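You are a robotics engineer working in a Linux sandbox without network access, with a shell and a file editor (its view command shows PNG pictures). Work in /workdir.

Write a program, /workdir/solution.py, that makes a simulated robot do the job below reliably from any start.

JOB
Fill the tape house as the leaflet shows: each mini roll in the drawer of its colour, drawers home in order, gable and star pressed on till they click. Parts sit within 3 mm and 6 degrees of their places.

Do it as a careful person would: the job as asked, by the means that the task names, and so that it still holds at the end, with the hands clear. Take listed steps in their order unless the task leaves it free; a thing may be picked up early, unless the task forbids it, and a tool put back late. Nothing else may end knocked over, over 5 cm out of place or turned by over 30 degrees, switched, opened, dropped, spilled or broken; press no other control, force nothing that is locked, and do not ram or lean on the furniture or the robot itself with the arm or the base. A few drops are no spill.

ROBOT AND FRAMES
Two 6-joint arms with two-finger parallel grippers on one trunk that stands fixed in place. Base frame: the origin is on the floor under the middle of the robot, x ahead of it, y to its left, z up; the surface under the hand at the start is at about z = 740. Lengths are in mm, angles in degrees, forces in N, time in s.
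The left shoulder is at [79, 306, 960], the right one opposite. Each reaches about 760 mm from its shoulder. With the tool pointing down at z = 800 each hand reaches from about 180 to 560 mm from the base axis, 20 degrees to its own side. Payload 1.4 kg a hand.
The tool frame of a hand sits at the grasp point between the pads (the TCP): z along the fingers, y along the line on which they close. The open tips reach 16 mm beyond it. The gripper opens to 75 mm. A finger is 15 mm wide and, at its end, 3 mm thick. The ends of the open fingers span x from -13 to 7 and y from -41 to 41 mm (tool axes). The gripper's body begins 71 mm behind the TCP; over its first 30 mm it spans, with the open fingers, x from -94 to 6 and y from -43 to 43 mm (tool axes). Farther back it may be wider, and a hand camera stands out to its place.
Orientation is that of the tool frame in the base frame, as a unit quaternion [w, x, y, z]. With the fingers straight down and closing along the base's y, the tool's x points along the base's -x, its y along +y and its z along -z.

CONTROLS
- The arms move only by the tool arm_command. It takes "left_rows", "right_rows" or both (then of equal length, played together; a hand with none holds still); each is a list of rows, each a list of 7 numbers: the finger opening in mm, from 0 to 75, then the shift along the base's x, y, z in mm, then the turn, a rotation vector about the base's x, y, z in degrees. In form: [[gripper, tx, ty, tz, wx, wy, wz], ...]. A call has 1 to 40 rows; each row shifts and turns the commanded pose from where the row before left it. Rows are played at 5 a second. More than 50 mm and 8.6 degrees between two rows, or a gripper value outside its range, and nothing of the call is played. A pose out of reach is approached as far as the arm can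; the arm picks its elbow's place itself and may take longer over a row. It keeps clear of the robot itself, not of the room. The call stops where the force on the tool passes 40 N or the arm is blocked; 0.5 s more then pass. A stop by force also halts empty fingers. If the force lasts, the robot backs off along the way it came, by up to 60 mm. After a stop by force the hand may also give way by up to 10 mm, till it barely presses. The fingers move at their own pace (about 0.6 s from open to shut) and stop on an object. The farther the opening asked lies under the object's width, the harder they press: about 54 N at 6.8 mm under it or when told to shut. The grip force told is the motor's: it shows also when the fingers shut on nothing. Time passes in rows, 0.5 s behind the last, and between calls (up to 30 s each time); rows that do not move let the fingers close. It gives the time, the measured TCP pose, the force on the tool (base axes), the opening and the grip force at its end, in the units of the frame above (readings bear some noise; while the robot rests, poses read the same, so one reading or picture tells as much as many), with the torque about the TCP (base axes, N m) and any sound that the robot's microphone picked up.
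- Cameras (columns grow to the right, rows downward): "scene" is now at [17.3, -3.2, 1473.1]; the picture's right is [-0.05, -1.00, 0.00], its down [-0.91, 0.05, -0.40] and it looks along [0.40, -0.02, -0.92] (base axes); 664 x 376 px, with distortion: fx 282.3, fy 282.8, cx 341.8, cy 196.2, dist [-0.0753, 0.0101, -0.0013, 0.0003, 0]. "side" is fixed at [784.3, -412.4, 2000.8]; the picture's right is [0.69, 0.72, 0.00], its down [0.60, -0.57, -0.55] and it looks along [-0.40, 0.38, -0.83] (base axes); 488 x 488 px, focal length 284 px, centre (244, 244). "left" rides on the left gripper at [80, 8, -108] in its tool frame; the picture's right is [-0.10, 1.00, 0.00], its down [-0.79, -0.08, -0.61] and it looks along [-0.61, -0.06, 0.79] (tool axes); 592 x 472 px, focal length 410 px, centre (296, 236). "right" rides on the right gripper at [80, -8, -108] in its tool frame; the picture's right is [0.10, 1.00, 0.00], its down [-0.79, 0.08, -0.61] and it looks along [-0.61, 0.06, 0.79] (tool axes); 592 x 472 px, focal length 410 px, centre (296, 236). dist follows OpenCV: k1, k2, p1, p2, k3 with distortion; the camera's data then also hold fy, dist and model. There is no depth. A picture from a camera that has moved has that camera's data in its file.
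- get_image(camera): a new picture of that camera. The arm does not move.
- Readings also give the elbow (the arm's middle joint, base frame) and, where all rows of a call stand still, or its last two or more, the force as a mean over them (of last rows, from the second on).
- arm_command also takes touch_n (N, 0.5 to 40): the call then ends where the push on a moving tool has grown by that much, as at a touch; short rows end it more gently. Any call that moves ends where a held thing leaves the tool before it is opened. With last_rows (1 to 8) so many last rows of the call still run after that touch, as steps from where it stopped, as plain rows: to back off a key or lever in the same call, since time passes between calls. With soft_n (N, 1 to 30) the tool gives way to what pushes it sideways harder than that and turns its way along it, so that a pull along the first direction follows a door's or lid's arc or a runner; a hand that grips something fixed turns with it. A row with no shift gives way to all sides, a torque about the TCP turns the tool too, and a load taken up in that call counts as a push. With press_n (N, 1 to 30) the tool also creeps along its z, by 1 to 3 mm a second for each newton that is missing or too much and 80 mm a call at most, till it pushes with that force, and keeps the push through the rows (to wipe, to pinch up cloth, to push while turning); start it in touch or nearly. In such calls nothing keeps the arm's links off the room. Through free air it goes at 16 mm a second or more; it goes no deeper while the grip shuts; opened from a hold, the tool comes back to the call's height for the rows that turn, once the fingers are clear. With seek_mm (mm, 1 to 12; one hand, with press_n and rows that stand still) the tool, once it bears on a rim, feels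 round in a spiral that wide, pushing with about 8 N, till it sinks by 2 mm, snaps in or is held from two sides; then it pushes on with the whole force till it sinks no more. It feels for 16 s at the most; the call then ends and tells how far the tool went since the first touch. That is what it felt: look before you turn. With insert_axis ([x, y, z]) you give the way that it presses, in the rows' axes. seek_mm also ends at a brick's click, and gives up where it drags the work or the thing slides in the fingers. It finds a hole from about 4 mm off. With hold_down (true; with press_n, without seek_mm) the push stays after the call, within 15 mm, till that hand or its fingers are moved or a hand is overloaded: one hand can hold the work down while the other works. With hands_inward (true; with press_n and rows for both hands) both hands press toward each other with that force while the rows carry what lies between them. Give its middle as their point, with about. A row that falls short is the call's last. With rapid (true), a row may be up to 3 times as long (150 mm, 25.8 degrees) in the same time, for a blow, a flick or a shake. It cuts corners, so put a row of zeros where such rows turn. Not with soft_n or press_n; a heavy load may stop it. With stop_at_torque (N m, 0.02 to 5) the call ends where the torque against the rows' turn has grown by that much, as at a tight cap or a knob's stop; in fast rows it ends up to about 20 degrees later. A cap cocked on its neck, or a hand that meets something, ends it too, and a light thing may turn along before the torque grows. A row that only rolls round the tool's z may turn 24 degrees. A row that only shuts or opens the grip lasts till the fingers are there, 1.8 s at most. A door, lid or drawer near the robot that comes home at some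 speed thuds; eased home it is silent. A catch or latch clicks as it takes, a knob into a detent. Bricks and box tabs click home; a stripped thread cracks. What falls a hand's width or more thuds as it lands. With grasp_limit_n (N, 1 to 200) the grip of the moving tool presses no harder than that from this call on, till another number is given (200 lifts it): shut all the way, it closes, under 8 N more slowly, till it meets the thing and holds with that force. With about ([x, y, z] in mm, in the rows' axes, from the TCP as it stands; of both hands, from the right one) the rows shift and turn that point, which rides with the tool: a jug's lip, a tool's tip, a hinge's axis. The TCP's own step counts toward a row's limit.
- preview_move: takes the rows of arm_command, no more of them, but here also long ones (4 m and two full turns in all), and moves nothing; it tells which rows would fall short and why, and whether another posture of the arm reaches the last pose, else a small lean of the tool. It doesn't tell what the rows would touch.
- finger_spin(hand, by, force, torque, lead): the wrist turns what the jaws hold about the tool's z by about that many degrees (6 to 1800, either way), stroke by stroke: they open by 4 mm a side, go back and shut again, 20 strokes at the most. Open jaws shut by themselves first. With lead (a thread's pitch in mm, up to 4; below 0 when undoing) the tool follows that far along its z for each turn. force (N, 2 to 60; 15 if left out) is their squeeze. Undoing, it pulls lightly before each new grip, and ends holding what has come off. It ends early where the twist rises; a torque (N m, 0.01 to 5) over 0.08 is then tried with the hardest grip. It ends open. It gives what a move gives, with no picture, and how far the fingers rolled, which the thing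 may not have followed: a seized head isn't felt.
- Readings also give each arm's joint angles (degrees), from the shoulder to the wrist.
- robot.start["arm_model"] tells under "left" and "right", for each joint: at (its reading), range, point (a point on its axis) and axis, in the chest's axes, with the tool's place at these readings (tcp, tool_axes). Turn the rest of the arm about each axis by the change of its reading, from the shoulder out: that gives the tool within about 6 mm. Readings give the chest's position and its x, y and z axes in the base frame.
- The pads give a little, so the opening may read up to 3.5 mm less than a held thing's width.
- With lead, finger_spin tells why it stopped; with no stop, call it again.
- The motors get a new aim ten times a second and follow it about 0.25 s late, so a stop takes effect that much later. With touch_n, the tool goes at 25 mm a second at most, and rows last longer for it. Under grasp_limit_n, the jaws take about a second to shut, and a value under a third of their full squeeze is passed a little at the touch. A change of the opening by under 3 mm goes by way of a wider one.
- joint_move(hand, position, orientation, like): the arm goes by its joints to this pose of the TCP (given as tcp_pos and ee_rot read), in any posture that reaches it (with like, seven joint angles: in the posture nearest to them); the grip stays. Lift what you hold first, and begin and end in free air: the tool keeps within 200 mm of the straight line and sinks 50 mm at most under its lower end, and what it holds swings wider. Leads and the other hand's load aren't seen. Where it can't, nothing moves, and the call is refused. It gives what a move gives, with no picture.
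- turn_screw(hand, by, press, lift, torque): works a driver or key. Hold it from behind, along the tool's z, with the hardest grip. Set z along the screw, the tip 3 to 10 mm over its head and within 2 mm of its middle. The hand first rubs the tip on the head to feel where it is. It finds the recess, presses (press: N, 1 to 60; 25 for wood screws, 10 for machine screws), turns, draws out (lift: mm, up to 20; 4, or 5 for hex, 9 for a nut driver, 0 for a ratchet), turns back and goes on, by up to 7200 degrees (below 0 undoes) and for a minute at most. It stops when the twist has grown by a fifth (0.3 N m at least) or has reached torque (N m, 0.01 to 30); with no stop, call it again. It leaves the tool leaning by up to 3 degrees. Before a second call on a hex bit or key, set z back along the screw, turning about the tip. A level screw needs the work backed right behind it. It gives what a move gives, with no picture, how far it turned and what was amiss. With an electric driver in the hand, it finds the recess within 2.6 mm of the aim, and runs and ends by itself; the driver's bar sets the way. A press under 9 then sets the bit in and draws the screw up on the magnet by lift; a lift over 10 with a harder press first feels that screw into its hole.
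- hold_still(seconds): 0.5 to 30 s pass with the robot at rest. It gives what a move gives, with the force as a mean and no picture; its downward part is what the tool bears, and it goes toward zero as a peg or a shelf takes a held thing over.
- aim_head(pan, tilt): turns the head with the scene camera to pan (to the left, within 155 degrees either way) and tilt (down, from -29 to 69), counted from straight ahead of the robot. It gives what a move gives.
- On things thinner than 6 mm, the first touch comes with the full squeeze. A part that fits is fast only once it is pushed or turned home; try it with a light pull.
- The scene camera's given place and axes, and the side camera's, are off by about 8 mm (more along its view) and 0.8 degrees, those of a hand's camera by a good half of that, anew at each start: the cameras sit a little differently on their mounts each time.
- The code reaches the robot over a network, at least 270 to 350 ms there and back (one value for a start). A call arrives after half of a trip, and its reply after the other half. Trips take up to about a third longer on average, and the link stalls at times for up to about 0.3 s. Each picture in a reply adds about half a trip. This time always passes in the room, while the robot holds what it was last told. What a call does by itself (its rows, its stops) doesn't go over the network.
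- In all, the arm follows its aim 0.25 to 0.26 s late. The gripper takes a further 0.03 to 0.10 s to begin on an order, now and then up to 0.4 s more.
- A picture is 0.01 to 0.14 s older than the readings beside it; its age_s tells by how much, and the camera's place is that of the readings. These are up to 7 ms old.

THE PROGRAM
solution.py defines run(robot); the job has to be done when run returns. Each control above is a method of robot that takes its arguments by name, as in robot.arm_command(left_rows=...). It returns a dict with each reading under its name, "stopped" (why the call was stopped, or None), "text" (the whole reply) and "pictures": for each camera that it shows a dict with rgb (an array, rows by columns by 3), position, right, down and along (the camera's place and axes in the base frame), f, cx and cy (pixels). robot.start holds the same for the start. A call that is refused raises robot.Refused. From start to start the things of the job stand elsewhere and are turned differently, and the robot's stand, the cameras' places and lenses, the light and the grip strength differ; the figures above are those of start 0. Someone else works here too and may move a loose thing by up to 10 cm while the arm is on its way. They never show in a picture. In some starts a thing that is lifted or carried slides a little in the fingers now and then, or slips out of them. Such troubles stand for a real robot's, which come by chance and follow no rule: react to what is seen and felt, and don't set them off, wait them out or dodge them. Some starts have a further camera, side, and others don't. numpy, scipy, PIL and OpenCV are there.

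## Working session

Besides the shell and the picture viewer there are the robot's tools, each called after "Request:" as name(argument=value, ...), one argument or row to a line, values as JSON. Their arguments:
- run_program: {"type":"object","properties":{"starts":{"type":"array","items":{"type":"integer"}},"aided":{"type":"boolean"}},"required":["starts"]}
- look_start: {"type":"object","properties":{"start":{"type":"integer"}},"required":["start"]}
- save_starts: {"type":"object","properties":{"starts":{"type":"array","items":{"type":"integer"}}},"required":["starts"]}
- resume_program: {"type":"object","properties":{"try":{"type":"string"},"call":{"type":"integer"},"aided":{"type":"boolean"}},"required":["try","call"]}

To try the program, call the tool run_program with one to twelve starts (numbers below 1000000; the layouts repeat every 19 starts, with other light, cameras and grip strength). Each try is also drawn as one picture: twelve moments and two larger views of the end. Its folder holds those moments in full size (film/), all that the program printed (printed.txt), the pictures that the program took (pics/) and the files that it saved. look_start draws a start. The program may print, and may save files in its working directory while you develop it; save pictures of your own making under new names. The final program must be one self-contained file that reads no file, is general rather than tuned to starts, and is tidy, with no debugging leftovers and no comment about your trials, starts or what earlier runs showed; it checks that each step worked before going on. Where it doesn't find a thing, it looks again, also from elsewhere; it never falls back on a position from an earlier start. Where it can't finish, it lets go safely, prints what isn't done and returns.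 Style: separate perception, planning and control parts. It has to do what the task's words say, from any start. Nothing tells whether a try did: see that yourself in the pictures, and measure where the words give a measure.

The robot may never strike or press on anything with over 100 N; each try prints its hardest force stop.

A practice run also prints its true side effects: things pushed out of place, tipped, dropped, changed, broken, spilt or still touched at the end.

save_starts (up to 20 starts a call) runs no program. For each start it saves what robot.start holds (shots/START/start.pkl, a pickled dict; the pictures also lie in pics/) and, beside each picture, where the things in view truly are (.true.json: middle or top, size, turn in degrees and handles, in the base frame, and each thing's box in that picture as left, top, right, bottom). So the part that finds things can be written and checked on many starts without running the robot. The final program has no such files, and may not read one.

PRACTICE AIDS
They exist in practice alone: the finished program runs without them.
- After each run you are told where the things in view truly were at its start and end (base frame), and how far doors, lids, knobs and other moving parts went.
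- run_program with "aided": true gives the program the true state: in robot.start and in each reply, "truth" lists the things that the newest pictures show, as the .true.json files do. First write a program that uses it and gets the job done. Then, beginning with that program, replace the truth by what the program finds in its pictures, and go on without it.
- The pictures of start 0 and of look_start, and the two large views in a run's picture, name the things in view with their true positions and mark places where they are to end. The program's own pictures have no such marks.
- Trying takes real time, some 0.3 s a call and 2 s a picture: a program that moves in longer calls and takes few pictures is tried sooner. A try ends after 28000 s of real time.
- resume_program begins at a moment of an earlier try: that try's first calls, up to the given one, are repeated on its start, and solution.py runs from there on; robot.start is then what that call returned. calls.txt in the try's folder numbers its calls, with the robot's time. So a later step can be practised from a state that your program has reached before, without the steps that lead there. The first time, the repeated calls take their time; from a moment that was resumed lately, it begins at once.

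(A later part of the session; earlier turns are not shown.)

```bash
cd /workdir; n=$(grep -n "drop_in" runs/015_start16/notes.txt | head -1 | cut -d: -f1); tail -n +$n runs/015_start16/notes.txt | grep -v "^  \|pick \|clasp \|set_down\|release" | cut -c1-200 | head -150
```

```text
[116 190] drop_in left red drawer
[118 195]    see red drawer 0.63/0.67 m0 red roll 0.68/0.95 m0 [-0.9 -0.1  1.   0.   0.9 -0. ]
[119 197]    nudge [-2.5 -2.2  2.3] -> [-0.1  0.2  0.9] J [2, 5, 6]
[120 197]    see red drawer 0.61/0.63 m0 red roll 0.70/0.95 m0 [-1.  -0.1  1.1  0.   1.1  0. ]
[121 200]    str err [-0.2  0.4  1.  -0.1  0.1 -0.2] w33.9
[122 200]    see red drawer 0.63/0.62 m0 red roll 0.69/0.95 m0 [-1.  -0.1  1.2  0.   1.1 -0. ]
[124 203]    str err [-0.6  0.7  0.   0.1  0.  -0. ] w46.7
[125 203]    see red drawer 0.66/0.96 m0 red roll 0.66/0.86 m0 [-0.6  1.4  0.1 -0.   0.   0. ]
[127 207]    see red drawer 0.44/0.93 m0
[128 210]    str err [ 0.2  1.2  1.2  0.3 -0.1  0.1] w67.8
[129 210]    see red drawer 0.41/1.00 m0
[131 214]    str err [-0.2  1.   0.1  0.2  0.1  0.1] w47.6
[132 214]    see red drawer 0.50/0.94 m0 [ 0.3 -0.1 -0.  -0.   0.5  0. ]
[132 214] enter left house 1
[134 217]    see house 0.52/0.70 m0 red drawer 0.48/0.94 m0 [ 0.4 -0.1 -0.  -0.1  0.7 -0.1]
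[135 219]    str err [-1.5  0.7 -0.7 -0.   0.5  0. ] w47.6
[136 219]    see house 0.60/0.66 m0 red drawer 0.52/0.94 m0 [ 0.4 -0.1 -0.1 -0.1  0.7 -0.1]
[137 221]    nudge [-0.8  0.7 -0.8] -> [-1.   0.9 -1. ] J [4]
[138 221]    see house 0.61/0.65 m0 red drawer 0.50/0.94 m0 [ 0.4 -0.2 -0.1 -0.1  0.8 -0.1]
[140 232]    str err [-1.3  0.6  0.9 -0.4  0.  -0.3] w47.6
[141 232]    see house 0.59/0.59 m0 red drawer 0.54/0.84 m0 [ 0.3 -0.2 -0.  -0.1  0.7 -0.1]
[142 238]    str err [-1.3  3.5 -0.6  0.4  0.3  0.2] w47.6
[142 238] !! the red drawer has caught on the house
[144 240]    see red drawer 0.52/0.94 m0 [ 0.4 -0.2 -0.1 -0.2  0.8 -0.1]
[145 242]    str err [-1.   3.1  0.6  0.4  0.1 -0. ] w47.6
[147 246]    str err [-1.2  0.3 -0.3  0.1 -0.   0.1] w67.5
[148 246]    see red drawer 0.51/0.93 m0
[148 246] stow red
[148 246] fill red
[150 248]    see red drawer 0.54/0.93 m0
[151 250]    str err [-0.9  1.4  0.7 -0.1  0.  -0.1] w67.5
[152 250]    see red drawer 0.46/1.00 m0
[154 255]    str err [-0.4  0.6 -0.  -0.  -0.1  0. ] w48.0
[155 255]    see red drawer 0.49/0.94 m0 [-0.8 -0.1  0.3  0.1  0.9 -0. ]
[155 255] enter left house 1
[157 257]    see house 0.57/0.70 m0 red drawer 0.51/0.96 m0 [-0.8 -0.1  0.3  0.1  0.9 -0. ]
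[158 260]    str err [-0.5  0.3  0.2 -0.   0.3 -0.3] w48.0
[159 260]    see house 0.59/0.67 m0 red drawer 0.51/0.95 m0 [-0.9 -0.1  0.3  0.1  0.9 -0.1]
[160 262]    nudge [ 0.9  1.1 -0.3] -> [ 0.3  0.7 -0.3] J [1]
[161 262]    see house 0.58/0.68 m0 red drawer 0.52/0.95 m0 [-0.9 -0.1  0.3  0.1  0.9 -0.1]
[163 274]    str err [-1.1  0.3  1.3 -0.1 -0.1 -0.5] w48.0
[164 274]    see house 0.58/0.59 m0 red drawer 0.51/0.78 m0 [-0.9 -0.1  0.3  0.1  0.9 -0.1]
[165 280]    str err [-1.6  0.3  0.5 -0.3  0.  -0.2] w48.0
[166 280]    see house 0.57/0.53 m0 red drawer 0.54/0.66 m0 [-1.  -0.1  0.3  0.1  0.9 -0.1]
[167 281] push_home left house red drawer
[168 284]    str err [-0.8  1.5  0.3 -0.1 -0.1  0.3] w59.6
[170 286]    see house 0.59/0.62 m0 red drawer 0.44/0.65 m0 [ 0.3  0.2  0.3  0.   1.2 -0.3]
[171 290]    str err [-8.7  3.4 -4.5  0.6  1.9 -0.4] w26.5
[172 292]    str err [-0.4  2.1  0.3  0.4  0.1  0.2] w26.5
[173 292]    see house 0.61/0.66 m0 red drawer 0.61/0.62 m0 [-1.9 -0.3  0.6  0.2  1.8  0.8]
[173 292] stow white
[173 292] fill white
[173 292] fetch white roll
[173 292] fetch white drawer
[173 292] carry_out white drawer Move(left c6 w48 tilt0 -> [353.  27.] yaw-4 [])
[175 295]    see white drawer 0.62/1.00 m0
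[176 298]    str err [-0.7  0.8  1.  -0.1  0.1 -0.1] w68.4
[177 298]    see white drawer 0.63/1.00 m0
[179 303]    str err [ 0.7 -0.1  0.6 -0.  -0.1 -0. ] w47.5
[180 303]    see white drawer 0.61/0.91 m0 [-0.1 -0.   0.3 -0.   0.1  0. ]
[182 306]    see white drawer 0.57/0.91 m0 [-0.  -0.   0.3  0.  -0.   0. ]
[183 308]    str err [-1.7  1.6  1.6  0.3  0.3  0.1] w47.5
[185 311]    str err [-1.2  1.7 -0.6  0.2 -0.2 -0.1] w67.7
[186 311]    see white drawer 0.59/1.00 m0
[189 319]    see white roll 0.51/1.00 m0
[190 321]    str err [ 0.6 -0.8 -1.1 -0.3  0.1  0.1] w55.5
[191 321]    see white roll 0.54/1.00 m0
[193 325]    str err [ 0.1 -0.6 -2.8 -0.2  0.2 -0.1] w33.9
[194 325]    see white roll 0.54/0.94 m0 [ 0.1 -0.   0.5  0.3  0.1  0. ]
[194 325] drop_in right white drawer
[196 329]    see white drawer 0.63/0.63 m0 white roll 0.53/0.94 m0 [0.1 0.  0.6 0.4 0.2 0. ]
[197 332]    str err [-0.2  0.5 -2.   0.   0.1 -0.1] w33.9
[198 332]    see white drawer 0.66/0.63 m0 white roll 0.57/0.95 m0 [0.1 0.1 0.5 0.5 0.2 0. ]
[199 334]    nudge [-0.7  0.3 -1.9] -> [-1.3 -0.3 -1.6] J [1, 5, 6]
[200 334]    see white drawer 0.64/0.64 m0 white roll 0.55/0.95 m0 [0.1 0.1 0.5 0.5 0.2 0. ]
[201 336]    nudge [-1.4 -0.1 -1.4] -> [-0.7  0.4 -0.8] J [1, 5, 6]
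[202 336]    see white drawer 0.66/0.63 m0 white roll 0.52/0.95 m0 [ 0.1  0.1  0.5  0.5  0.3 -0. ]
[203 338]    nudge [-1.   0.6 -0.9] -> [-1.   0.3 -1.1] J [1, 5, 6]
[204 338]    see white drawer 0.65/0.64 m0 white roll 0.52/0.95 m0 [ 0.1  0.1  0.5  0.5  0.2 -0. ]
[205 340]    nudge [-0.9  0.5 -1. ] -> [-0.3  0.2 -0.8] J [1, 5, 6]
[206 340]    see white drawer 0.66/0.63 m0 white roll 0.52/0.95 m0 [ 0.1  0.1  0.5  0.4  0.2 -0. ]
[209 349]    str err [-0.2 -0.6 -2.7 -0.1  0.1 -0.1] w24.6
[210 349]    see white drawer 0.60/0.79 m0 white roll 0.45/0.89 m0 [-1.3  1.6  0.1 -0.  -0.   0. ]
[213 356]    see white drawer 0.47/0.93 m0
[214 359]    str err [-1.   1.4 -0.  -0.1  0.   0.1] w67.7
[215 359]    see white drawer 0.36/1.00 m0
[217 363]    str err [-1.1  1.8 -0.4  0.2  0.1 -0.1] w47.6
[218 363]    see white drawer 0.52/0.93 m0 [ 1.  -0.   0.1  0.   0.5  0. ]
[218 363] enter left house 1
[220 366]    see house 0.59/0.66 m0 white drawer 0.50/0.93 m0 [ 0.9 -0.1  0.1  0.   0.6  0. ]
[221 368]    str err [-1.4  1.6 -0.4 -0.2  0.2  0.2] w47.6
[222 368]    see house 0.55/0.69 m0 white drawer 0.51/0.93 m0 [ 0.8 -0.1  0.1  0.   0.6  0. ]
[223 370]    nudge [-0.9  1.6 -0.1] -> [-0.9  0.4 -0.2] J [6]
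[224 370]    see house 0.57/0.71 m0 white drawer 0.50/0.93 m0 [ 0.7 -0.1  0.1  0.   0.7  0. ]
[226 382]    str err [-1.4 -0.2  1.8  0.2  0.1 -0.5] w47.6
[227 382]    see house 0.59/0.72 m0 white drawer 0.53/0.75 m0 [ 0.6 -0.1  0.1  0.   0.7 -0. ]
[228 388]    str err [ 0.   0.1  0.6  0.1  0.1 -0.2] w47.6
[229 388]    see house 0.59/0.72 m0 white drawer 0.57/0.64 m0 [ 0.5 -0.1  0.1  0.   0.7 -0. ]
[230 390] push_home left house white drawer
[231 392]    str err [0.5 0.8 1.3 0.3 0.2 0.4] w59.6
[232 395] !! the left arm stopped: stopped in row 1 (left hand): the held thing left the tool; the commanded pose is now the measured one
[232 395] stow white
[232 395] push_home left house white drawer
[233 396]    str err [ 0.7 -1.9  0.9 -0.1 -0.3 -0.1] w25.9
[235 397]    see house 0.57/0.83 m0 white drawer 0.55/0.65 m0 [ 0.5 -0.1  0.3 -0.   0.9  0.6]
[236 401]    str err [-11.5   2.5  -6.9   1.    2.4  -0.9] w25.9
[237 402]    str err [ 0.1 -0.1 -0.6  0.2  0.1 -0.2] w25.9
[238 402]    see house 0.60/0.82 m0 white drawer 0.50/0.65 m0 [-0.4 -0.1  0.2  0.2  0.8 -0.8]
[238 402] stow green
[238 402] fill green
[238 402] fetch green roll
[241 412]    see green roll 0.56/1.00 m0
[242 415]    str err [ 0.9 -0.1 -5.3 -0.   0.3  0. ] w54.6
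[243 415]    see green roll 0.54/1.00 m0
[244 417]    str err [ 0.2 -0.7 -3.9 -0.3  0.5 -0.2] w54.6
[245 417]    see green roll 0.64/1.00 m0
[246 419]    nudge [ 0.7 -0.5 -3.6] -> [ 0.7  0.2 -3.2] J [2, 6]
[247 419]    see green roll 0.65/1.00 m0
[249 423]    str err [ 3.2  5.5 13.5  1.4 -0.9 -0. ] w33.6
[250 423]    see green roll 0.58/0.96 m0 [ 0.1  0.3  3.3 -0.3  0.1 -0. ]
[250 423] drop_in right green drawer
[251 430] !! the right arm stopped: stopped in row 23 (right hand): the arm was blocked (hand on something outside); the commanded pose is now the measured one
[254 435] !! the green roll does not show where it should
[254 435]    see green roll None m7 [ 0.1  0.3  3.3 -0.3  0.1 -0. ]
[257 438] !! the green roll does not show where it should
[257 438]    see green roll None m14 [ 0.1  0.3  3.3 -0.3  0.1 -0. ]
[257 438] Traceback (most recent call last):
<run_path>.Trouble: the green roll does not show where it should
```

```bash
cd /workdir/dev; SC=0.8 COLS=4 python3 sh1.py ../runs/015_start16 229 235 238 241 247 250 254 257 >/dev/null; python3 tx.py ../runs/015_start16 232 249 251 | cut -c1-900
```

```text
-- 232 arm_command {'left_rows': 1} t: 394.9|left_tcp_pos: [433.0, 37.7, 836.9]|left_ee_rot: [0.394, 0.015, 0.918, -0.044]|left_ft_force: [1.2, -0.5, 0.7]|left_mean force: [2.11, -1.37, -0.9]|left_wrist_torque: [0.01, 0.02, -0.03]|left_gripper_width: 29.2|left_grip_force: 0.2|left_joint angles: [41.0, 25.1, 0.0, 118.2, -4.7, 113.8, 30.0]|left_elbow: [161.4, 212.7, 1198.1]|left joints allow a turn about the tool's z of: [150.0, -90.0]|stopped in row 1 (left hand): the held thing left the tool; the commanded pose is now the measured one
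-- 249 arm_command {'right_rows': 3} t: 422.9|right_tcp_pos: [382.4, 256.3, 811.2]|right_ee_rot: [0.284, -0.484, 0.812, 0.16]|right_ft_force: [-2.2, -5.1, 0.2]|right_wrist_torque: [0.05, -0.05, -0.01]|right_gripper_width: 33.6|right_grip_force: 22.1|right_joint angles: [60.0, 76.9, 0.0, 25.2, 39.8, 89.9, -1.6]|right_elbow: [198.5, -59.9, 1022.4]|right joints allow a turn about the tool's z of: [120.0, -120.0]
-- 251 arm_command {'right_rows': 23} t: 429.5|right_tcp_pos: [554.3, -465.1, 1026.0]|right_ee_rot: [0.643, 0.365, 0.671, 0.06]|right_ft_force: [-7.0, 6.2, 5.4]|right_wrist_torque: [-0.02, 0.13, -0.09]|right_gripper_width: 33.8|right_grip_force: 23.7|right_joint angles: [-20.3, 10.0, 0.0, 121.6, -32.0, 92.9, 34.4]|right_elbow: [121.3, -320.1, 1219.2]|right joints allow a turn about the tool's z of: [80.0, -150.0]|stops so far: 1|stopped in row 23 (right hand): the arm was blocked (hand on something outside); the commanded pose is now the measured one
```

View /workdir/v/a.png

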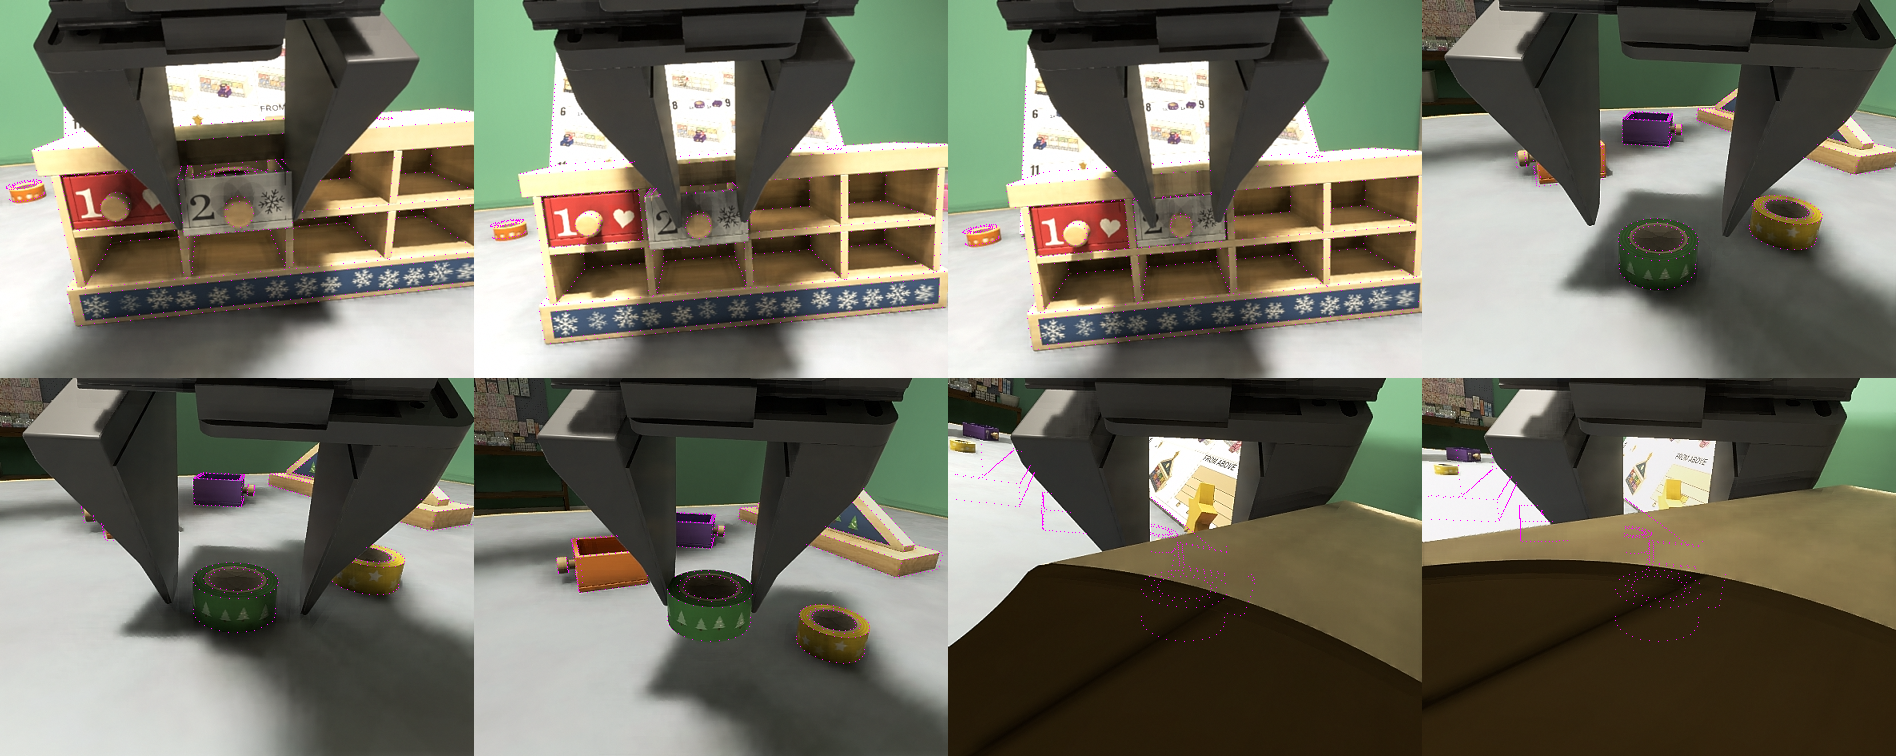

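```bash
cd /workdir/dev; cat > cmd.py <<'E'
# cmd.py run n : commanded poses (summed rows) at call n
import sys,pickle,numpy as np
from scipy.spatial.transform import Rotation as R
np.set_printoptions(precision=1,suppress=True,linewidth=200)
f=open(sys.argv[1]+'/log.pkl','rb');L=[]
while True:
    try:L.append(pickle.load(f))
    except EOFError:break
for n in map(int,sys.argv[2:]):
    name,kw,d=L[n];h='left' if 'left_rows' in kw else 'right'
    p=[x[2] for x in L[:n] if h+'_tcp_pos' in x[2]][-1];P=np.array(p[h+'_tcp_pos']);Q=R.from_quat(np.roll(p[h+'_ee_rot'],-1))
    print(n,h,{k:v for k,v in kw.items() if 'rows' not in k},'from',P,Q.as_matrix()[:,2]*100,p[h+'_joint angles'])
    for k,r in enumerate(kw[h+'_rows']):
        P=P+r[1:4];Q=R.from_rotvec(r[4:],degrees=True)*Q
        if k%3==0 or k==len(kw[h+'_rows'])-1: print('  ',k,np.array(r),P,Q.as_matrix()[:,2]*100)
    print('  end',d[h+'_tcp_pos'],R.from_quat(np.roll(d[h+'_ee_rot'],-1)).as_matrix()[:,2]*100,d[h+'_joint angles'],d['text'].split('\n')[-1][:200])
E
python3 cmd.py ../runs/015_start16 244 246 249 251 252; for s in 0 14; do grep -B6 "out of reach" ../runs/015_start$s/notes.txt | cut -c1-150 | head -8; done
```

```text
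244 right {} from [379.6 247.3 797.7] [ 28.3  51.  -81.3] [59.8, 77.1, 0.0, 26.8, 40.5, 89.4, -3.2]
   0 [55.   2.7  6.2 14.5  1.9 -0.9  0.1] [382.3 253.5 812.2] [ 29.4  53.7 -79.1]
   3 [55.  -0.3  0.  -3.2 -0.  -0.   0. ] [377.  248.2 771.9] [ 28.   50.8 -81.5]
  end [377.5, 248.3, 777.1] [ 28.1  50.5 -81.6] [60.0, 78.6, 0.0, 28.2, 37.9, 89.5, -2.8] chest axes: [[1.0, 0.0, 0.0001], [0.0, 1.0, 0.0001], [-0.0001, -0.0001, 1.0]]
246 right {} from [377.5 248.3 777.1] [ 28.1  50.5 -81.6] [60.0, 78.6, 0.0, 28.2, 37.9, 89.5, -2.8]
   0 [55.   1.3  3.3 11.6  1.1 -0.2 -0.6] [378.8 251.6 788.7] [ 28.8  51.9 -80.5]
   2 [55.  0.  0.  0.  0.  0.  0.] [378.7 252.2 790.4] [ 29.   52.1 -80.3]
  end [377.3, 249.5, 778.8] [ 28.8  50.8 -81.2] [60.0, 78.0, 0.0, 29.3, 37.0, 89.8, -1.7] chest axes: [[1.0, 0.0, 0.0001], [0.0, 1.0, 0.0], [-0.0001, 0.0, 1.0]]
249 right {} from [379.4 251.4 785. ] [ 29.5  51.4 -80.5] [60.0, 77.7, 0.0, 28.7, 37.1, 89.8, -1.5]
   0 [ 0.   3.4  6.  22.2  1.6 -0.9  0. ] [382.8 257.4 807.2] [ 30.8  53.7 -78.5]
   2 [ 0.  -0.1 -0.1  2.8 -0.   0.   0. ] [382.6 257.1 816.1] [ 30.8  53.7 -78.5]
  end [382.4, 256.3, 811.2] [ 30.6  53.5 -78.7] [60.0, 76.9, 0.0, 25.2, 39.8, 89.9, -1.6] chest axes: [[1.0, 0.0, 0.0], [0.0, 1.0, 0.0], [0.0, 0.0, 1.0]]
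251 right {} from [382.4 256.3 811.2] [ 30.6  53.5 -78.7] [60.0, 76.9, 0.0, 25.2, 39.8, 89.9, -1.6]
   0 [ 0.  14.8 -4.1 10.7  1.4 -0.8 -1.9] [397.2 252.2 821.9] [ 33.4  54.3 -77. ]
   3 [  0.   20.6 -25.8  -0.5  -0.    0.2  -3.9] [442.1 198.8 820.7] [ 40.3  49.  -77.3]
   6 [  0.   19.  -37.1  -0.7   0.    0.2  -5.1] [505.8  93.4 818.8] [ 50.7  37.2 -77.8]
   9 [  0.   10.3 -40.4  -0.6   0.1   0.2  -5.4] [545.8 -24.8 816.9] [ 58.1  22.1 -78.3]
   12 [  0.    0.4 -41.8  -0.5   0.1   0.2  -5.8] [ 557.2 -149.3  815.3] [ 61.3   4.7 -78.9]
   15 [  0.  -10.3 -40.5  -0.4   0.1   0.2  -6.2] [ 537.2 -272.8  814. ] [ 59.1 -14.  -79.5]
   18 [  0.  -21.3 -36.1  -0.3   0.2   0.1  -6.7] [ 484.3 -386.4  813. ] [ 50.4 -32.2 -80.1]
   21 [  0.  -20.4 -18.6  -0.1   0.1   0.1  -4.8] [ 410.8 -469.8  812.6] [ 37.  -46.  -80.7]
   22 [  0.  -10.5  -8.6  -0.    0.1   0.   -2.4] [ 400.3 -478.4  812.6] [ 35.  -47.4 -80.8]
  end [554.3, -465.1, 1026.0] [ 90.6 -38.9 -16.6] [-20.3, 10.0, 0.0, 121.6, -32.0, 92.9, 34.4] stopped in row 23 (right hand): the arm was blocked (hand on something outside); the commanded pose is now the measured one
252 right {} from [ 554.3 -465.1 1026. ] [ 90.6 -38.9 -16.6] [-20.3, 10.0, 0.0, 121.6, -32.0, 92.9, 34.4]
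   0 [  0.  -10.8   3.4   5.   -0.2  -0.8   0.3] [ 543.5 -461.7 1031. ] [ 91.1 -38.4 -15.3]
   3 [  0.    2.3   3.9 -16.    0.    3.5   4.8] [ 495.2 -440.8 1012.6] [ 92.8 -30.7 -21.2]
   6 [  0.    6.7   4.6 -15.3  -1.3   3.2   6.4] [ 515.4 -427.6  967.4] [ 93.   -0.9 -36.8]
   9 [  0.    6.5   5.5 -15.4  -2.3   2.6   6.3] [ 536.6 -405.9  921.2] [ 82.1  24.8 -51.4]
   12 [  0.    5.8   6.1 -14.7  -2.9   1.6   6. ] [ 554.7 -388.1  876.4] [ 65.6  40.2 -63.9]
   15 [  0.    5.4   7.  -14.7  -3.4   0.6   6.3] [ 571.4 -370.7  830.8] [ 48.2  45.1 -75.1]
   18 [  0.    4.9   7.4 -14.2  -3.4  -0.7   6.3] [ 586.6 -349.   787.7] [ 34.3  44.4 -82.8]
   20 [ 0.   1.6  2.5 -4.6 -1.1 -0.4  2.1] [ 591.4 -341.4  773.7] [ 31.   43.3 -84.7]
  end [607.5, -338.6, 799.1] [ 45.8  37.2 -80.7] [-7.6, 50.7, 0.0, 77.6, 25.1, 64.5, -68.6] stops so far: 1
[149 271]    nudge [-0.4 -1.4  1.7] -> [-1.4  0.1 -0.4] J [1, 5]
[150 271]    see red drawer 0.67/0.69 m0 red roll 0.62/0.92 m0 [ 0.   0.5 -0.1  0.5 -0.1  0. ]
[150 271] release left 47.0
[153 280]    str err [ 0.1 -0.2 -1.3  0.2  0.1  0. ] w25.2
[154 280]    see red drawer 0.71/0.83 m0 red roll 0.57/0.89 m0 [ 0.3  0.2  0.1  0.  -0.   0. ]
[154 280] pick left red drawer Grasp(w48 tilt33)
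[155 286] !! the left arm stopped: out of reach
[155 286] stow red
[170 292]    see red drawer 0.68/0.73 m0 red roll 0.65/0.94 m0 [ 0.  -0.9  0.9 -0.6  0.2  0. ]
[170 292] release left 47.0
[172 295]    str err [ 1.  -2.5  0.   0.1 -0.4  0. ] w46.6
[173 295]    see red drawer 0.69/0.92 m0 red roll 0.69/0.94 m0 [ 1.5  2.4  0.1  0.  -0.   0. ]
[173 295] pick left red drawer Grasp(w48 tilt33)
[175 299]    see red drawer 0.50/0.93 m0
[176 302] !! the left arm stopped: out of reach
[176 302] stow red
```

```bash
cd /workdir/dev; python3 tx.py ../runs/015_start16 207 208 123 | cut -c1-420; python3 tx.py ../runs/015_start0 151 155 | cut -c1-1200;  python3 tx.py ../runs/015_start14 176 | cut -c1-1200; python3 cmd.py ../runs/015_start0 155;  SC=1.5 COLS=3 CROP="(120,470,130,400)" python3 sh1.py ../runs/015_start16 122 206 210 >/dev/null
```

```text
-- 207 arm_command {'right_rows': 1} t: 345.9|right_tcp_pos: [361.1, 48.1, 783.7]|right_ee_rot: [-0.009, 0.024, 0.997, 0.074]|right_ft_force: [1.1, 1.0, 1.4]|right_mean force: [0.69, 1.14, 1.54]|right_wrist_torque: [-0.13, -0.06, -0.05]|right_gripper_width: 35.3|right_grip_force: 0.0|right_joint angles: [42.8, 53.8, 0.0, 72.2, 48.8, 83.2, 45.9]|right_elbow: [231.6, -142.9, 1115.9]|right joints allow a turn about the 
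-- 208 arm_command {'right_rows': 1} t: 347.1|right_tcp_pos: [361.1, 47.8, 783.7]|right_ee_rot: [-0.011, 0.023, 0.997, 0.075]|right_ft_force: [-0.9, -0.7, 0.0]|right_mean force: [-2.23, -1.0, 0.95]|right_wrist_torque: [-0.07, -0.01, -0.03]|right_gripper_width: 24.6|right_grip_force: 0.1|right_joint angles: [42.7, 53.8, 0.0, 72.2, 48.8, 83.0, 45.7]|right_elbow: [231.6, -142.9, 1115.9]|right joints allow a turn about t
-- 123 arm_command {'left_rows': 1} t: 201.5|left_tcp_pos: [357.3, 4.6, 782.9]|left_ee_rot: [0.045, 0.642, 0.765, -0.02]|left_ft_force: [1.9, -1.2, 2.3]|left_mean force: [1.05, -1.82, 2.1]|left_wrist_torque: [0.08, 0.0, -0.04]|left_gripper_width: 46.7|left_grip_force: 0.5|left_joint angles: [47.4, 45.9, 0.0, 85.6, 43.0, 88.5, -32.5]|left_elbow: [200.4, 145.9, 1143.0]|left joints allow a turn about the tool's z of: [8
-- 151 arm_command {'left_rows': 1} t: 277.1|left_tcp_pos: [326.0, 16.9, 778.8]|left_ee_rot: [-0.013, 0.939, 0.344, 0.018]|left_ft_force: [-0.9, 0.9, 3.2]|left_mean force: [-1.28, 0.75, 2.71]|left_wrist_torque: [-0.07, 0.05, -0.03]|left_gripper_width: 40.0|left_grip_force: 0.0|left_joint angles: [54.3, 39.4, 0.0, 100.1, 41.4, 92.4, -85.3]|left_elbow: [171.3, 147.5, 1164.2]|left joints allow a turn about the tool's z of: [30.0, -210.0]
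-- 155 arm_command {'left_rows': 23} t: 286.2|left_tcp_pos: [303.4, 16.8, 818.0]|left_ee_rot: [0.278, 0.037, 0.96, -0.012]|left_ft_force: [-0.8, 2.5, 0.0]|left_wrist_torque: [-0.03, 0.03, -0.02]|left_gripper_width: 67.8|left_grip_force: 0.0|left_joint angles: [55.5, 20.6, 0.0, 121.5, 16.1, 114.5, 46.3]|left_elbow: [124.0, 207.7, 1205.2]|left hand out of reach, approached as far as the arm can: row 22 (row 22: the arm would meet the robot's body; short by 20.0 mm and 0.0 degrees)|left joints allow a turn about the tool's z of: [170.0, -70.0]
-- 176 arm_command {'left_rows': 7} t: 302.0|left_tcp_pos: [314.0, 20.1, 767.4]|left_ee_rot: [0.254, -0.028, 0.967, -0.012]|left_ft_force: [-0.1, 0.0, 1.4]|left_wrist_torque: [0.01, 0.03, 0.0]|left_gripper_width: 67.8|left_grip_force: 0.0|left_joint angles: [52.7, 29.9, 0.0, 121.2, 9.5, 112.7, 52.1]|left_elbow: [150.7, 178.9, 1188.7]|left hand out of reach, approached as far as the arm can: row 6 (row 6: the arm would meet the robot's body; short by 5.0 mm and 0.0 degrees)|left joints allow a turn about the tool's z of: [180.0, -60.0]
155 left {} from [326.3  17.3 792.9] [  2.2   4.  -99.9] [54.2, 37.9, 0.0, 98.8, 44.5, 92.3, -85.3]
   0 [ 68.   -2.6   3.7 -11.5   1.1   1.7   2.6] [323.7  21.  781.4] [ -1.    5.9 -99.8]
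   3 [68.   3.6 -6.5 12.8 -3.4 -0.5  6.8] [324.9  14.4 796.8] [ -4.1  -4.6 -99.8]
   6 [68.  -1.2 -0.1  1.4 -1.7  0.5  6.8] [317.6  18.3 797.9] [ -5.6 -13.9 -98.9]
   9 [68.   1.1  2.   1.3 -1.1 -1.   7. ] [316.4  20.  801.8] [  2.4 -22.6 -97.4]
   12 [68.  -4.7 -3.3  1.2 -1.6 -0.9  6.1] [309.5  16.5 805.4] [ 14.6 -28.3 -94.8]
   15 [68.  -1.   0.1  1.3 -1.2 -1.4  6.9] [306.4  16.7 809.2] [ 30.6 -26.9 -91.3]
   18 [68.  -2.8  2.6  0.6 -0.1 -1.3  6.7] [301.5  19.7 812.6] [ 45.4 -16.3 -87.6]
   21 [ 68.   -2.    2.6 -22.5   0.1  -0.    0.3] [298.8  21.1 787.9] [ 52.8  -5.  -84.8]
   22 [ 68.   -0.1   0.1 -10.8   0.    0.   -0. ] [298.7  21.2 777.1] [ 52.8  -5.  -84.8]
  end [303.4, 16.8, 818.0] [ 53.3  -4.4 -84.5] [55.5, 20.6, 0.0, 121.5, 16.1, 114.5, 46.3] head pan, tilt: [-2.9, 66.3]
```

View /workdir/v/a.png

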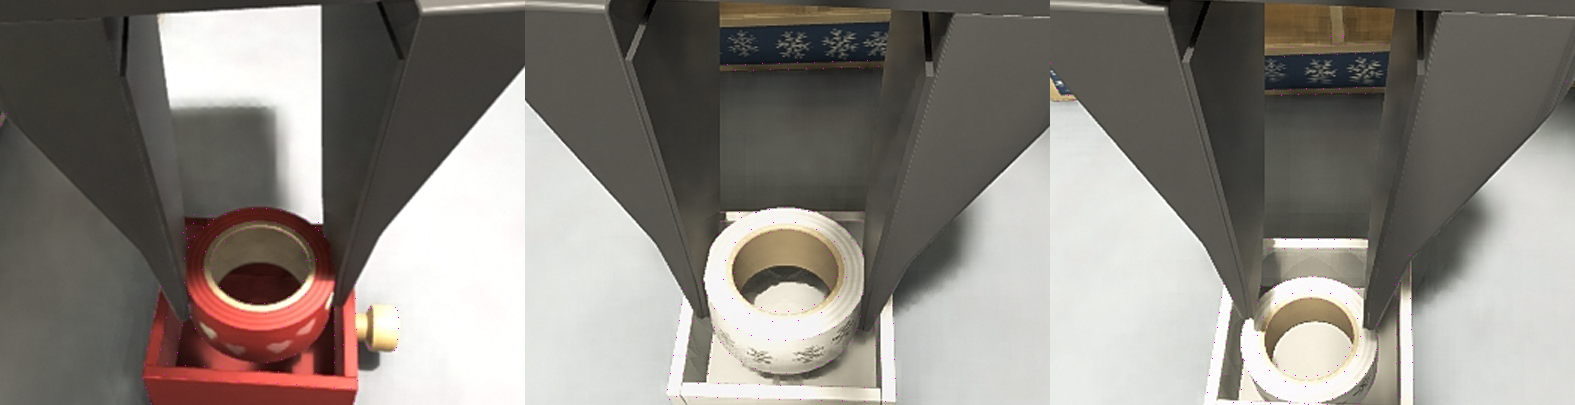

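```bash
cd /workdir; for s in 0 14 18; do grep -B3 -A3 "release .* 47" runs/015_start$s/notes.txt | grep "nudge\|roll\|str" | cut -c1-150; echo; done; awk '/enter|push_home|!!/{p=1} /stow|fill/{p=0} p' runs/015_start18/notes.txt | grep -v "^  \|release" | cut -c1-130 | head -90
```

```text
[148 268]    see red drawer 0.71/0.64 m0 red roll 0.65/0.92 m0 [ 0.   0.5 -0.1  0.5 -0.1 -0. ]
[149 271]    nudge [-0.4 -1.4  1.7] -> [-1.4  0.1 -0.4] J [1, 5]
[150 271]    see red drawer 0.67/0.69 m0 red roll 0.62/0.92 m0 [ 0.   0.5 -0.1  0.5 -0.1  0. ]
[153 280]    str err [ 0.1 -0.2 -1.3  0.2  0.1  0. ] w25.2
[154 280]    see red drawer 0.71/0.83 m0 red roll 0.57/0.89 m0 [ 0.3  0.2  0.1  0.  -0.   0. ]

[168 290]    see red drawer 0.63/0.73 m0 red roll 0.63/0.94 m0 [ 0.  -0.9  0.9 -0.6  0.2 -0. ]
[169 292]    nudge [0.3 0.9 0.9] -> [0.9 0.6 0.8] J [1, 5, 6]
[170 292]    see red drawer 0.68/0.73 m0 red roll 0.65/0.94 m0 [ 0.  -0.9  0.9 -0.6  0.2  0. ]
[172 295]    str err [ 1.  -2.5  0.   0.1 -0.4  0. ] w46.6
[173 295]    see red drawer 0.69/0.92 m0 red roll 0.69/0.94 m0 [ 1.5  2.4  0.1  0.  -0.   0. ]

[102 176]    see red drawer 0.43/0.74 m0 red roll 0.58/0.94 m0 [-0.4  0.1 -0.8  0.4  0.4  0. ]
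[103 178]    str err [-0.2  0.5 -0.6  0.2 -0.  -0.2] w33.7
[104 178]    see red drawer 0.46/0.68 m0 red roll 0.57/0.94 m0 [-0.5  0.2 -0.7  0.4  0.5 -0. ]
[107 188]    str err [ 0.5  0.9 -0.7  0.2 -0.1 -0.3] w24.7
[108 188]    see red drawer 0.49/0.86 m0 red roll 0.65/0.80 m0 [ 0.2  1.3  0.1 -0.   0.   0. ]
[164 286]    see white drawer 0.68/0.66 m0 white roll 0.45/0.92 m0 [-0.1 -0.   0.2 -1.2  0.   0. ]
[165 289]    str err [-1.   0.6  0.2 -0.2 -0.1  0.1] w33.4
[166 289]    see white drawer 0.56/0.71 m0 white roll 0.49/0.92 m0 [-0.1 -0.1  0.3 -1.4  0.1  0. ]
[169 298]    str err [-0.6 -1.2 -0.8 -0.2  0.1 -0. ] w25.3
[170 298]    see white drawer 0.65/0.83 m0 white roll 0.43/0.83 m0 [-0.1 -1.9  0.  -0.   0.   0. ]
[229 404]    see green drawer 0.60/0.72 m0 green roll 0.62/0.97 m0 [-0.1  0.5  0.7  0.5  0.3 -0. ]
[230 406]    nudge [-1.5  0.9 -1.5] -> [ 0.2  0.2 -0.2] J [1, 5, 6]
[231 406]    see green drawer 0.65/0.68 m0 green roll 0.61/0.97 m0 [-0.1  0.5  0.7  0.5  0.3  0. ]
[233 410]    str err [-0.6 -0.5  0.5  0.  -0.  -0. ] w46.9
[234 410]    see green drawer 0.74/0.91 m0 green roll 0.63/0.94 m0 [ 0.2 -0.   0.1 -0.  -0.   0. ]

[115 200] enter left house 1
[117 203]    see house 0.56/0.71 m0 red drawer 0.53/0.88 m0 [ 0.4 -0.1  0.3 -0.   1.1 -0.1]
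[118 206]    str err [-0.7  1.1 -0.6  0.3  0.1 -0.2] w47.5
[119 206]    see house 0.56/0.66 m0 red drawer 0.53/0.87 m0 [ 0.3 -0.1  0.4 -0.   1.1 -0.1]
[120 208]    nudge [-0.1  1.6 -0.2] -> [-0.9  0.8 -1.8] J [6]
[121 208]    see house 0.59/0.64 m0 red drawer 0.52/0.86 m0 [ 0.2 -0.1  0.4 -0.1  1.1 -0.2]
[122 210]    nudge [-0.8  1.  -2. ] -> [ 0.9  1.4 -0.1] J [1, 4, 5, 6]
[123 210]    see house 0.56/0.64 m0 red drawer 0.54/0.87 m0 [ 0.2 -0.1  0.4 -0.1  1.  -0.2]
[124 212]    nudge [ 1.3  1.6 -0.2] -> [ 0.9  0.7 -0.1] J [1, 6]
[125 212]    see house 0.56/0.65 m0 red drawer 0.51/0.86 m0 [ 0.1 -0.1  0.5 -0.1  1.1 -0.2]
[127 224]    str err [-2.3 -0.2  0.9  0.5  0.  -0.3] w47.5
[128 224]    see house 0.54/0.58 m0 red drawer 0.52/0.70 m0 [ 0.  -0.1  0.5 -0.1  1.1 -0.2]
[129 229]    str err [-1.4  0.  -0.   0.4  0.4 -0.1] w47.5
[130 229]    see house 0.57/0.52 m0 red drawer 0.44/0.55 m0 [-0.  -0.1  0.5 -0.1  1.1 -0.2]
[131 231] push_home left house red drawer
[132 234]    str err [ 1.2 -0.5  1.4 -0.3  0.1  0.1] w59.5
[134 236]    see house 0.57/0.63 m0 red drawer 0.48/0.77 m0 [ 0.  -0.   0.2  0.   0.8 -0.1]
[135 239]    str err [-4.5  0.4  0.8  0.7  0.9 -0.5] w47.1
[136 241]    str err [-2.  -0.  -4.4  0.4  1.2 -0.5] w47.1
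[137 241]    see house 0.57/0.68 m0 red drawer 0.36/0.64 m0 [-4.7 -0.3 -0.7  0.3 -2.5  0.1]
[180 317] enter left house 1
[182 319]    see house 0.58/0.69 m0 white drawer 0.56/0.91 m0 [-1.3 -0.3 -0.   0.6  1.3 -0.9]
[183 322]    str err [ 2.  -1.5  0.9  0.3 -0.3 -0.2] w47.5
[184 322]    see house 0.58/0.69 m0 white drawer 0.58/0.92 m0 [-1.5 -0.2 -0.   0.7  1.3 -0.9]
[185 324]    nudge [ 2.3 -1.8  1.5] -> [-0.3  0.4 -1.2] J [4, 6]
[186 324]    see house 0.60/0.69 m0 white drawer 0.59/0.92 m0 [-1.5 -0.2 -0.   0.8  1.3 -0.8]
[188 336]    str err [-3.4 -0.7  1.   0.6  0.3 -0.5] w47.5
[189 336]    see house 0.57/0.67 m0 white drawer 0.61/0.74 m0 [-1.6 -0.2  0.   0.8  1.3 -0.9]
[190 341]    str err [-2.8 -0.2  0.2  0.6  0.5 -0.1] w47.5
[191 341]    see house 0.57/0.72 m0 white drawer 0.57/0.59 m0 [-1.7 -0.2  0.   0.8  1.3 -0.9]
[192 343] push_home left house white drawer
[193 346]    str err [ 1.6 -2.1  1.2  0.5  0.2  0. ] w59.6
[195 348]    see house 0.54/0.87 m0 white drawer 0.52/0.60 m0 [ 0.  -0.2  0.3 -0.   0.9  0.7]
[196 352]    str err [-10.2   0.5  -6.5   1.4   2.3  -0.9] w25.6
[197 353]    str err [ 2.3 -1.7  0.8  0.4  0.2 -0.2] w25.6
[198 353]    see house 0.62/0.90 m0 white drawer 0.61/0.58 m0 [ 0.7 -0.   0.4  0.1  0.5  0.2]
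[243 423] enter right house 1
[245 427]    see house 0.66/0.62 m0 green drawer 0.61/0.94 m0 [ 0.2 -0.  -0.3 -0.1  0.6 -0. ]
[246 430]    str err [-2.3 -1.1 -2.  -0.3  0.3  0.2] w47.6
[247 430]    see house 0.59/0.64 m0 green drawer 0.63/0.95 m0 [ 0.2 -0.  -0.3 -0.1  0.7 -0.1]
[248 432]    nudge [-2.6 -0.6 -2.6] -> [ 0.4 -0.1 -1.2] J [4, 5]
[249 432]    see house 0.62/0.66 m0 green drawer 0.64/0.95 m0 [ 0.2 -0.  -0.3 -0.1  0.7 -0.1]
[250 434]    nudge [ 0.8  0.1 -1. ] -> [ 0.6  0.5 -0.4] J [1, 5, 6]
[251 434]    see house 0.61/0.65 m0 green drawer 0.63/0.95 m0 [ 0.2 -0.  -0.3 -0.1  0.7 -0.1]
[252 441]    str err [-13.5  -1.1  -5.5  -0.9   2.1   1.2] w47.6
[253 441]    see house 0.68/0.60 m0 green drawer 0.63/0.95 m0 [ 0.1 -0.  -0.3 -0.1  0.7 -0.1]
[254 446]    str err [-1.  -0.   0.4 -0.   0.2  0.2] w47.6
[254 446] !! the green drawer has caught on the house
[254 446] set_down right
[256 448]    see green drawer 0.57/0.88 m0 [ 0.   0.  -0.2 -0.1  0.7 -0.1]
[257 450]    str err [-1.  -1.8  0.7 -0.3  0.4 -0.1] w47.3
[259 453]    str err [-0.1 -0.6  0.6  0.1 -0.1 -0. ] w68.1
[260 453]    see green drawer 0.55/0.93 m0
[270 470] enter left house 1
[272 473]    see house 0.63/0.58 m0 green drawer 0.42/0.94 m0 [-0.4 -0.2 -0.3  0.   1.3 -0.1]
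[273 475]    str err [ 0.3 -1.3 -0.9  0.2  0.4  0.1] w48.1
[274 475]    see house 0.63/0.60 m0 green drawer 0.46/0.94 m0 [-0.4 -0.2 -0.3  0.   1.3 -0.1]
[275 478]    nudge [ 0.8 -1.6 -0.8] -> [ 1.1 -1.4  1.1] J [1, 5, 6]
[276 478]    see house 0.63/0.59 m0 green drawer 0.44/0.96 m0 [-0.3 -0.3 -0.3 -0.   1.3 -0.2]
[277 480]    nudge [ 1.9 -1.1  1.6] -> [-0.7  0.7 -0.9] J [4, 6]
[278 480]    see house 0.63/0.61 m0 green drawer 0.48/0.97 m0 [-0.2 -0.3 -0.3 -0.1  1.3 -0.2]
[279 482]    nudge [-0.7  0.5 -0.8] -> [-2.4  3.4 -2.4] J [5, 6]
[280 482]    see house 0.63/0.62 m0 green drawer 0.48/0.99 m0 [-0.2 -0.3 -0.3 -0.1  1.3 -0.2]
[282 494]    str err [-7.  -3.1  0.5  0.8  0.9 -1.3] w48.1
[283 494]    see house 0.63/0.57 m0 green drawer 0.48/0.98 m0 [-0.1 -0.3 -0.3 -0.1  1.3 -0.3]
[284 500]    str err [ 0.7 -1.5 -0.1  0.7  0.5 -0.1] w48.1
[284 500] !! the green drawer has caught on the house
[284 500] set_down left
[286 502]    see green drawer 0.47/0.98 m0 [-0.1 -0.3 -0.3 -0.2  1.3 -0.3]
[287 504]    str err [ 1.  -1.9  1.4  0.3  0.2 -0. ] w48.1
[289 507]    str err [ 2.  -1.7  0.7  0.1  0.1 -0.1] w67.8
[290 507]    see green drawer 0.55/0.93 m0
[299 519] enter left house 1
[301 521]    see house 0.64/0.56 m0 green drawer 0.38/0.99 m0 [ 0.8 -0.  -0.4 -0.1  1.1  0.1]
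[302 524]    str err [ 0.5 -2.4 -0.8  0.4  0.2 -0.3] w47.9
[303 524]    see house 0.65/0.59 m0 green drawer 0.40/0.99 m0 [ 0.8  0.  -0.4 -0.1  1.1  0.1]
[304 526]    nudge [ 0.9 -2.5 -0.8] -> [-2.6  1.9 -1.2] J [1, 4, 5, 6]
[305 526]    see house 0.63/0.61 m0 green drawer 0.40/0.99 m0 [ 0.9  0.  -0.5 -0.1  1.1  0.1]
[306 528]    nudge [-2.1  2.3 -1.2] -> [-2.4  2.5 -1.5] J [4, 6]
[307 528]    see house 0.63/0.61 m0 green drawer 0.39/0.99 m0 [ 0.9  0.  -0.5 -0.1  1.1  0.1]
[308 530]    nudge [-2.3  2.3 -1.4] -> [-2.6  2.5 -1.4] J [4, 6]
[309 530]    see house 0.64/0.59 m0 green drawer 0.38/0.99 m0 [ 0.9  0.  -0.5 -0.1  1.1  0.1]
[311 542]    str err [-7.4 -3.9  0.4  1.2  1.1 -1.3] w47.9
[312 542]    see house 0.64/0.58 m0 green drawer 0.34/0.99 m0 [ 1.   0.  -0.5 -0.1  1.   0.1]
[313 548]    str err [ 1.6 -3.4  0.3  0.6  0.4  0.1] w47.9
[313 548] !! the green drawer has caught on the house
[313 548] Traceback (most recent call last):
<run_path>.Trouble: the green drawer has caught on the house
```

```bash
cd /workdir/dev; cat replay.py | sed -n 1,60p | cut -c1-220; cat > j1.py <<'E'
from replay import *
import multiprocessing as mp
def one(run):
    D=[]
    def setup(G):
        A=G['Arm'];pl=A.play
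        def play(s,aims,grip=None,**o):
            a0=s.aim.copy();q0=s.joints.copy();r=pl(s,aims,grip,**o)
            D.append((s.name,G['R'].n,np.vstack([a0,aims]),q0,s.joints.copy(),s.chain.loads(s.joints),sys._getframe(1).f_code.co_name));return r
        A.play=play
    replay(run,10000,setup=setup,quiet=True);return D
if __name__=='__main__':
    runs=sys.argv[1:];pickle.dump(dict(zip(runs,mp.Pool(2).map(one,runs))),open('j1.pkl','wb'))
E
time python3 j1.py ../runs/015_start{0,14,16,18} 2>&1 | tail -3
```

```text
# replay(run, hook): runs the run's own solution.py (or given source) against its log
import pickle,sys,time,glob,os,zlib
os.environ['OPENBLAS_NUM_THREADS']='1'
import numpy as np,cv2
class End(BaseException): pass
def entries(run):
    f=open(run+'/log.pkl','rb');E=[]
    while True:
        try: E.append(pickle.load(f))
        except Exception: return E
def pic_files(run): return sorted(glob.glob(run+'/pics/*.png'))
class Replay:
    class Refused(Exception): pass
    def __init__(s,run,stop=None,quiet=False,strict=True):
        s.run=run;s.E=entries(run);s.start=s.E[0][2];s.n=0;s.t=0;s.stop=stop or len(s.E)-1;s.quiet=quiet;s.strict=strict;s.last=s.start
        s.files={};F=pic_files(run);k=len(F)-sum(len(e[2]['pictures']) for e in s.E[1:])
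        for i,e in enumerate(s.E):
            for c in (e[2]['pictures'] if i else ()): s.files[i,c]=F[k];k+=1
    def note(s,*a):
        if not s.quiet: print('[%d %.0f]'%(s.n,s.t),*a)
    def reply(s,n):
        r=dict(s.E[n][2]);r['pictures']={c:dict(p,rgb=cv2.imread(s.files[n,c])[...,::-1]) for c,p in r['pictures'].items()};return r
    def __getattr__(s,name):
        if name.startswith('_'): raise AttributeError(name)
        def call(**kw):
            if s.n>=s.stop: raise End()
            s.n+=1
            if s.E[s.n][0]!=name: print('DIVERGED at',s.n,name,s.E[s.n][0]);raise End()
            r=s.reply(s.n);s.t=r.get('t',s.t);s.last=r;return r
        return call
def replay(run,stop=None,src=None,setup=None,quiet=False):
    G={'__name__':'sol'};src=src or run+'/solution.py';exec(compile(open(src).read(),src,'exec'),G)
    init=G['World'].__init__
    def wi(self,*a,**k): init(self,*a,**k);G['W']=self
    G['World'].__init__=wi
    R=Replay(run,stop,quiet);G['R']=R
    if setup: setup(G)
    cwd=os.getcwd();os.makedirs('/tmp/rp',exist_ok=True);R.files={k:os.path.abspath(v) for k,v in R.files.items()};os.chdir('/tmp/rp')
    try: G['run'](R)
    except End: pass
    os.chdir(cwd);return G
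calls 157 t 288.9 cpu 36
sol.Trouble: the green drawer has caught on the house
calls 313 t 548.0 cpu 80
real	1m24.743s
user	2m28.960s
sys	0m3.028s
```

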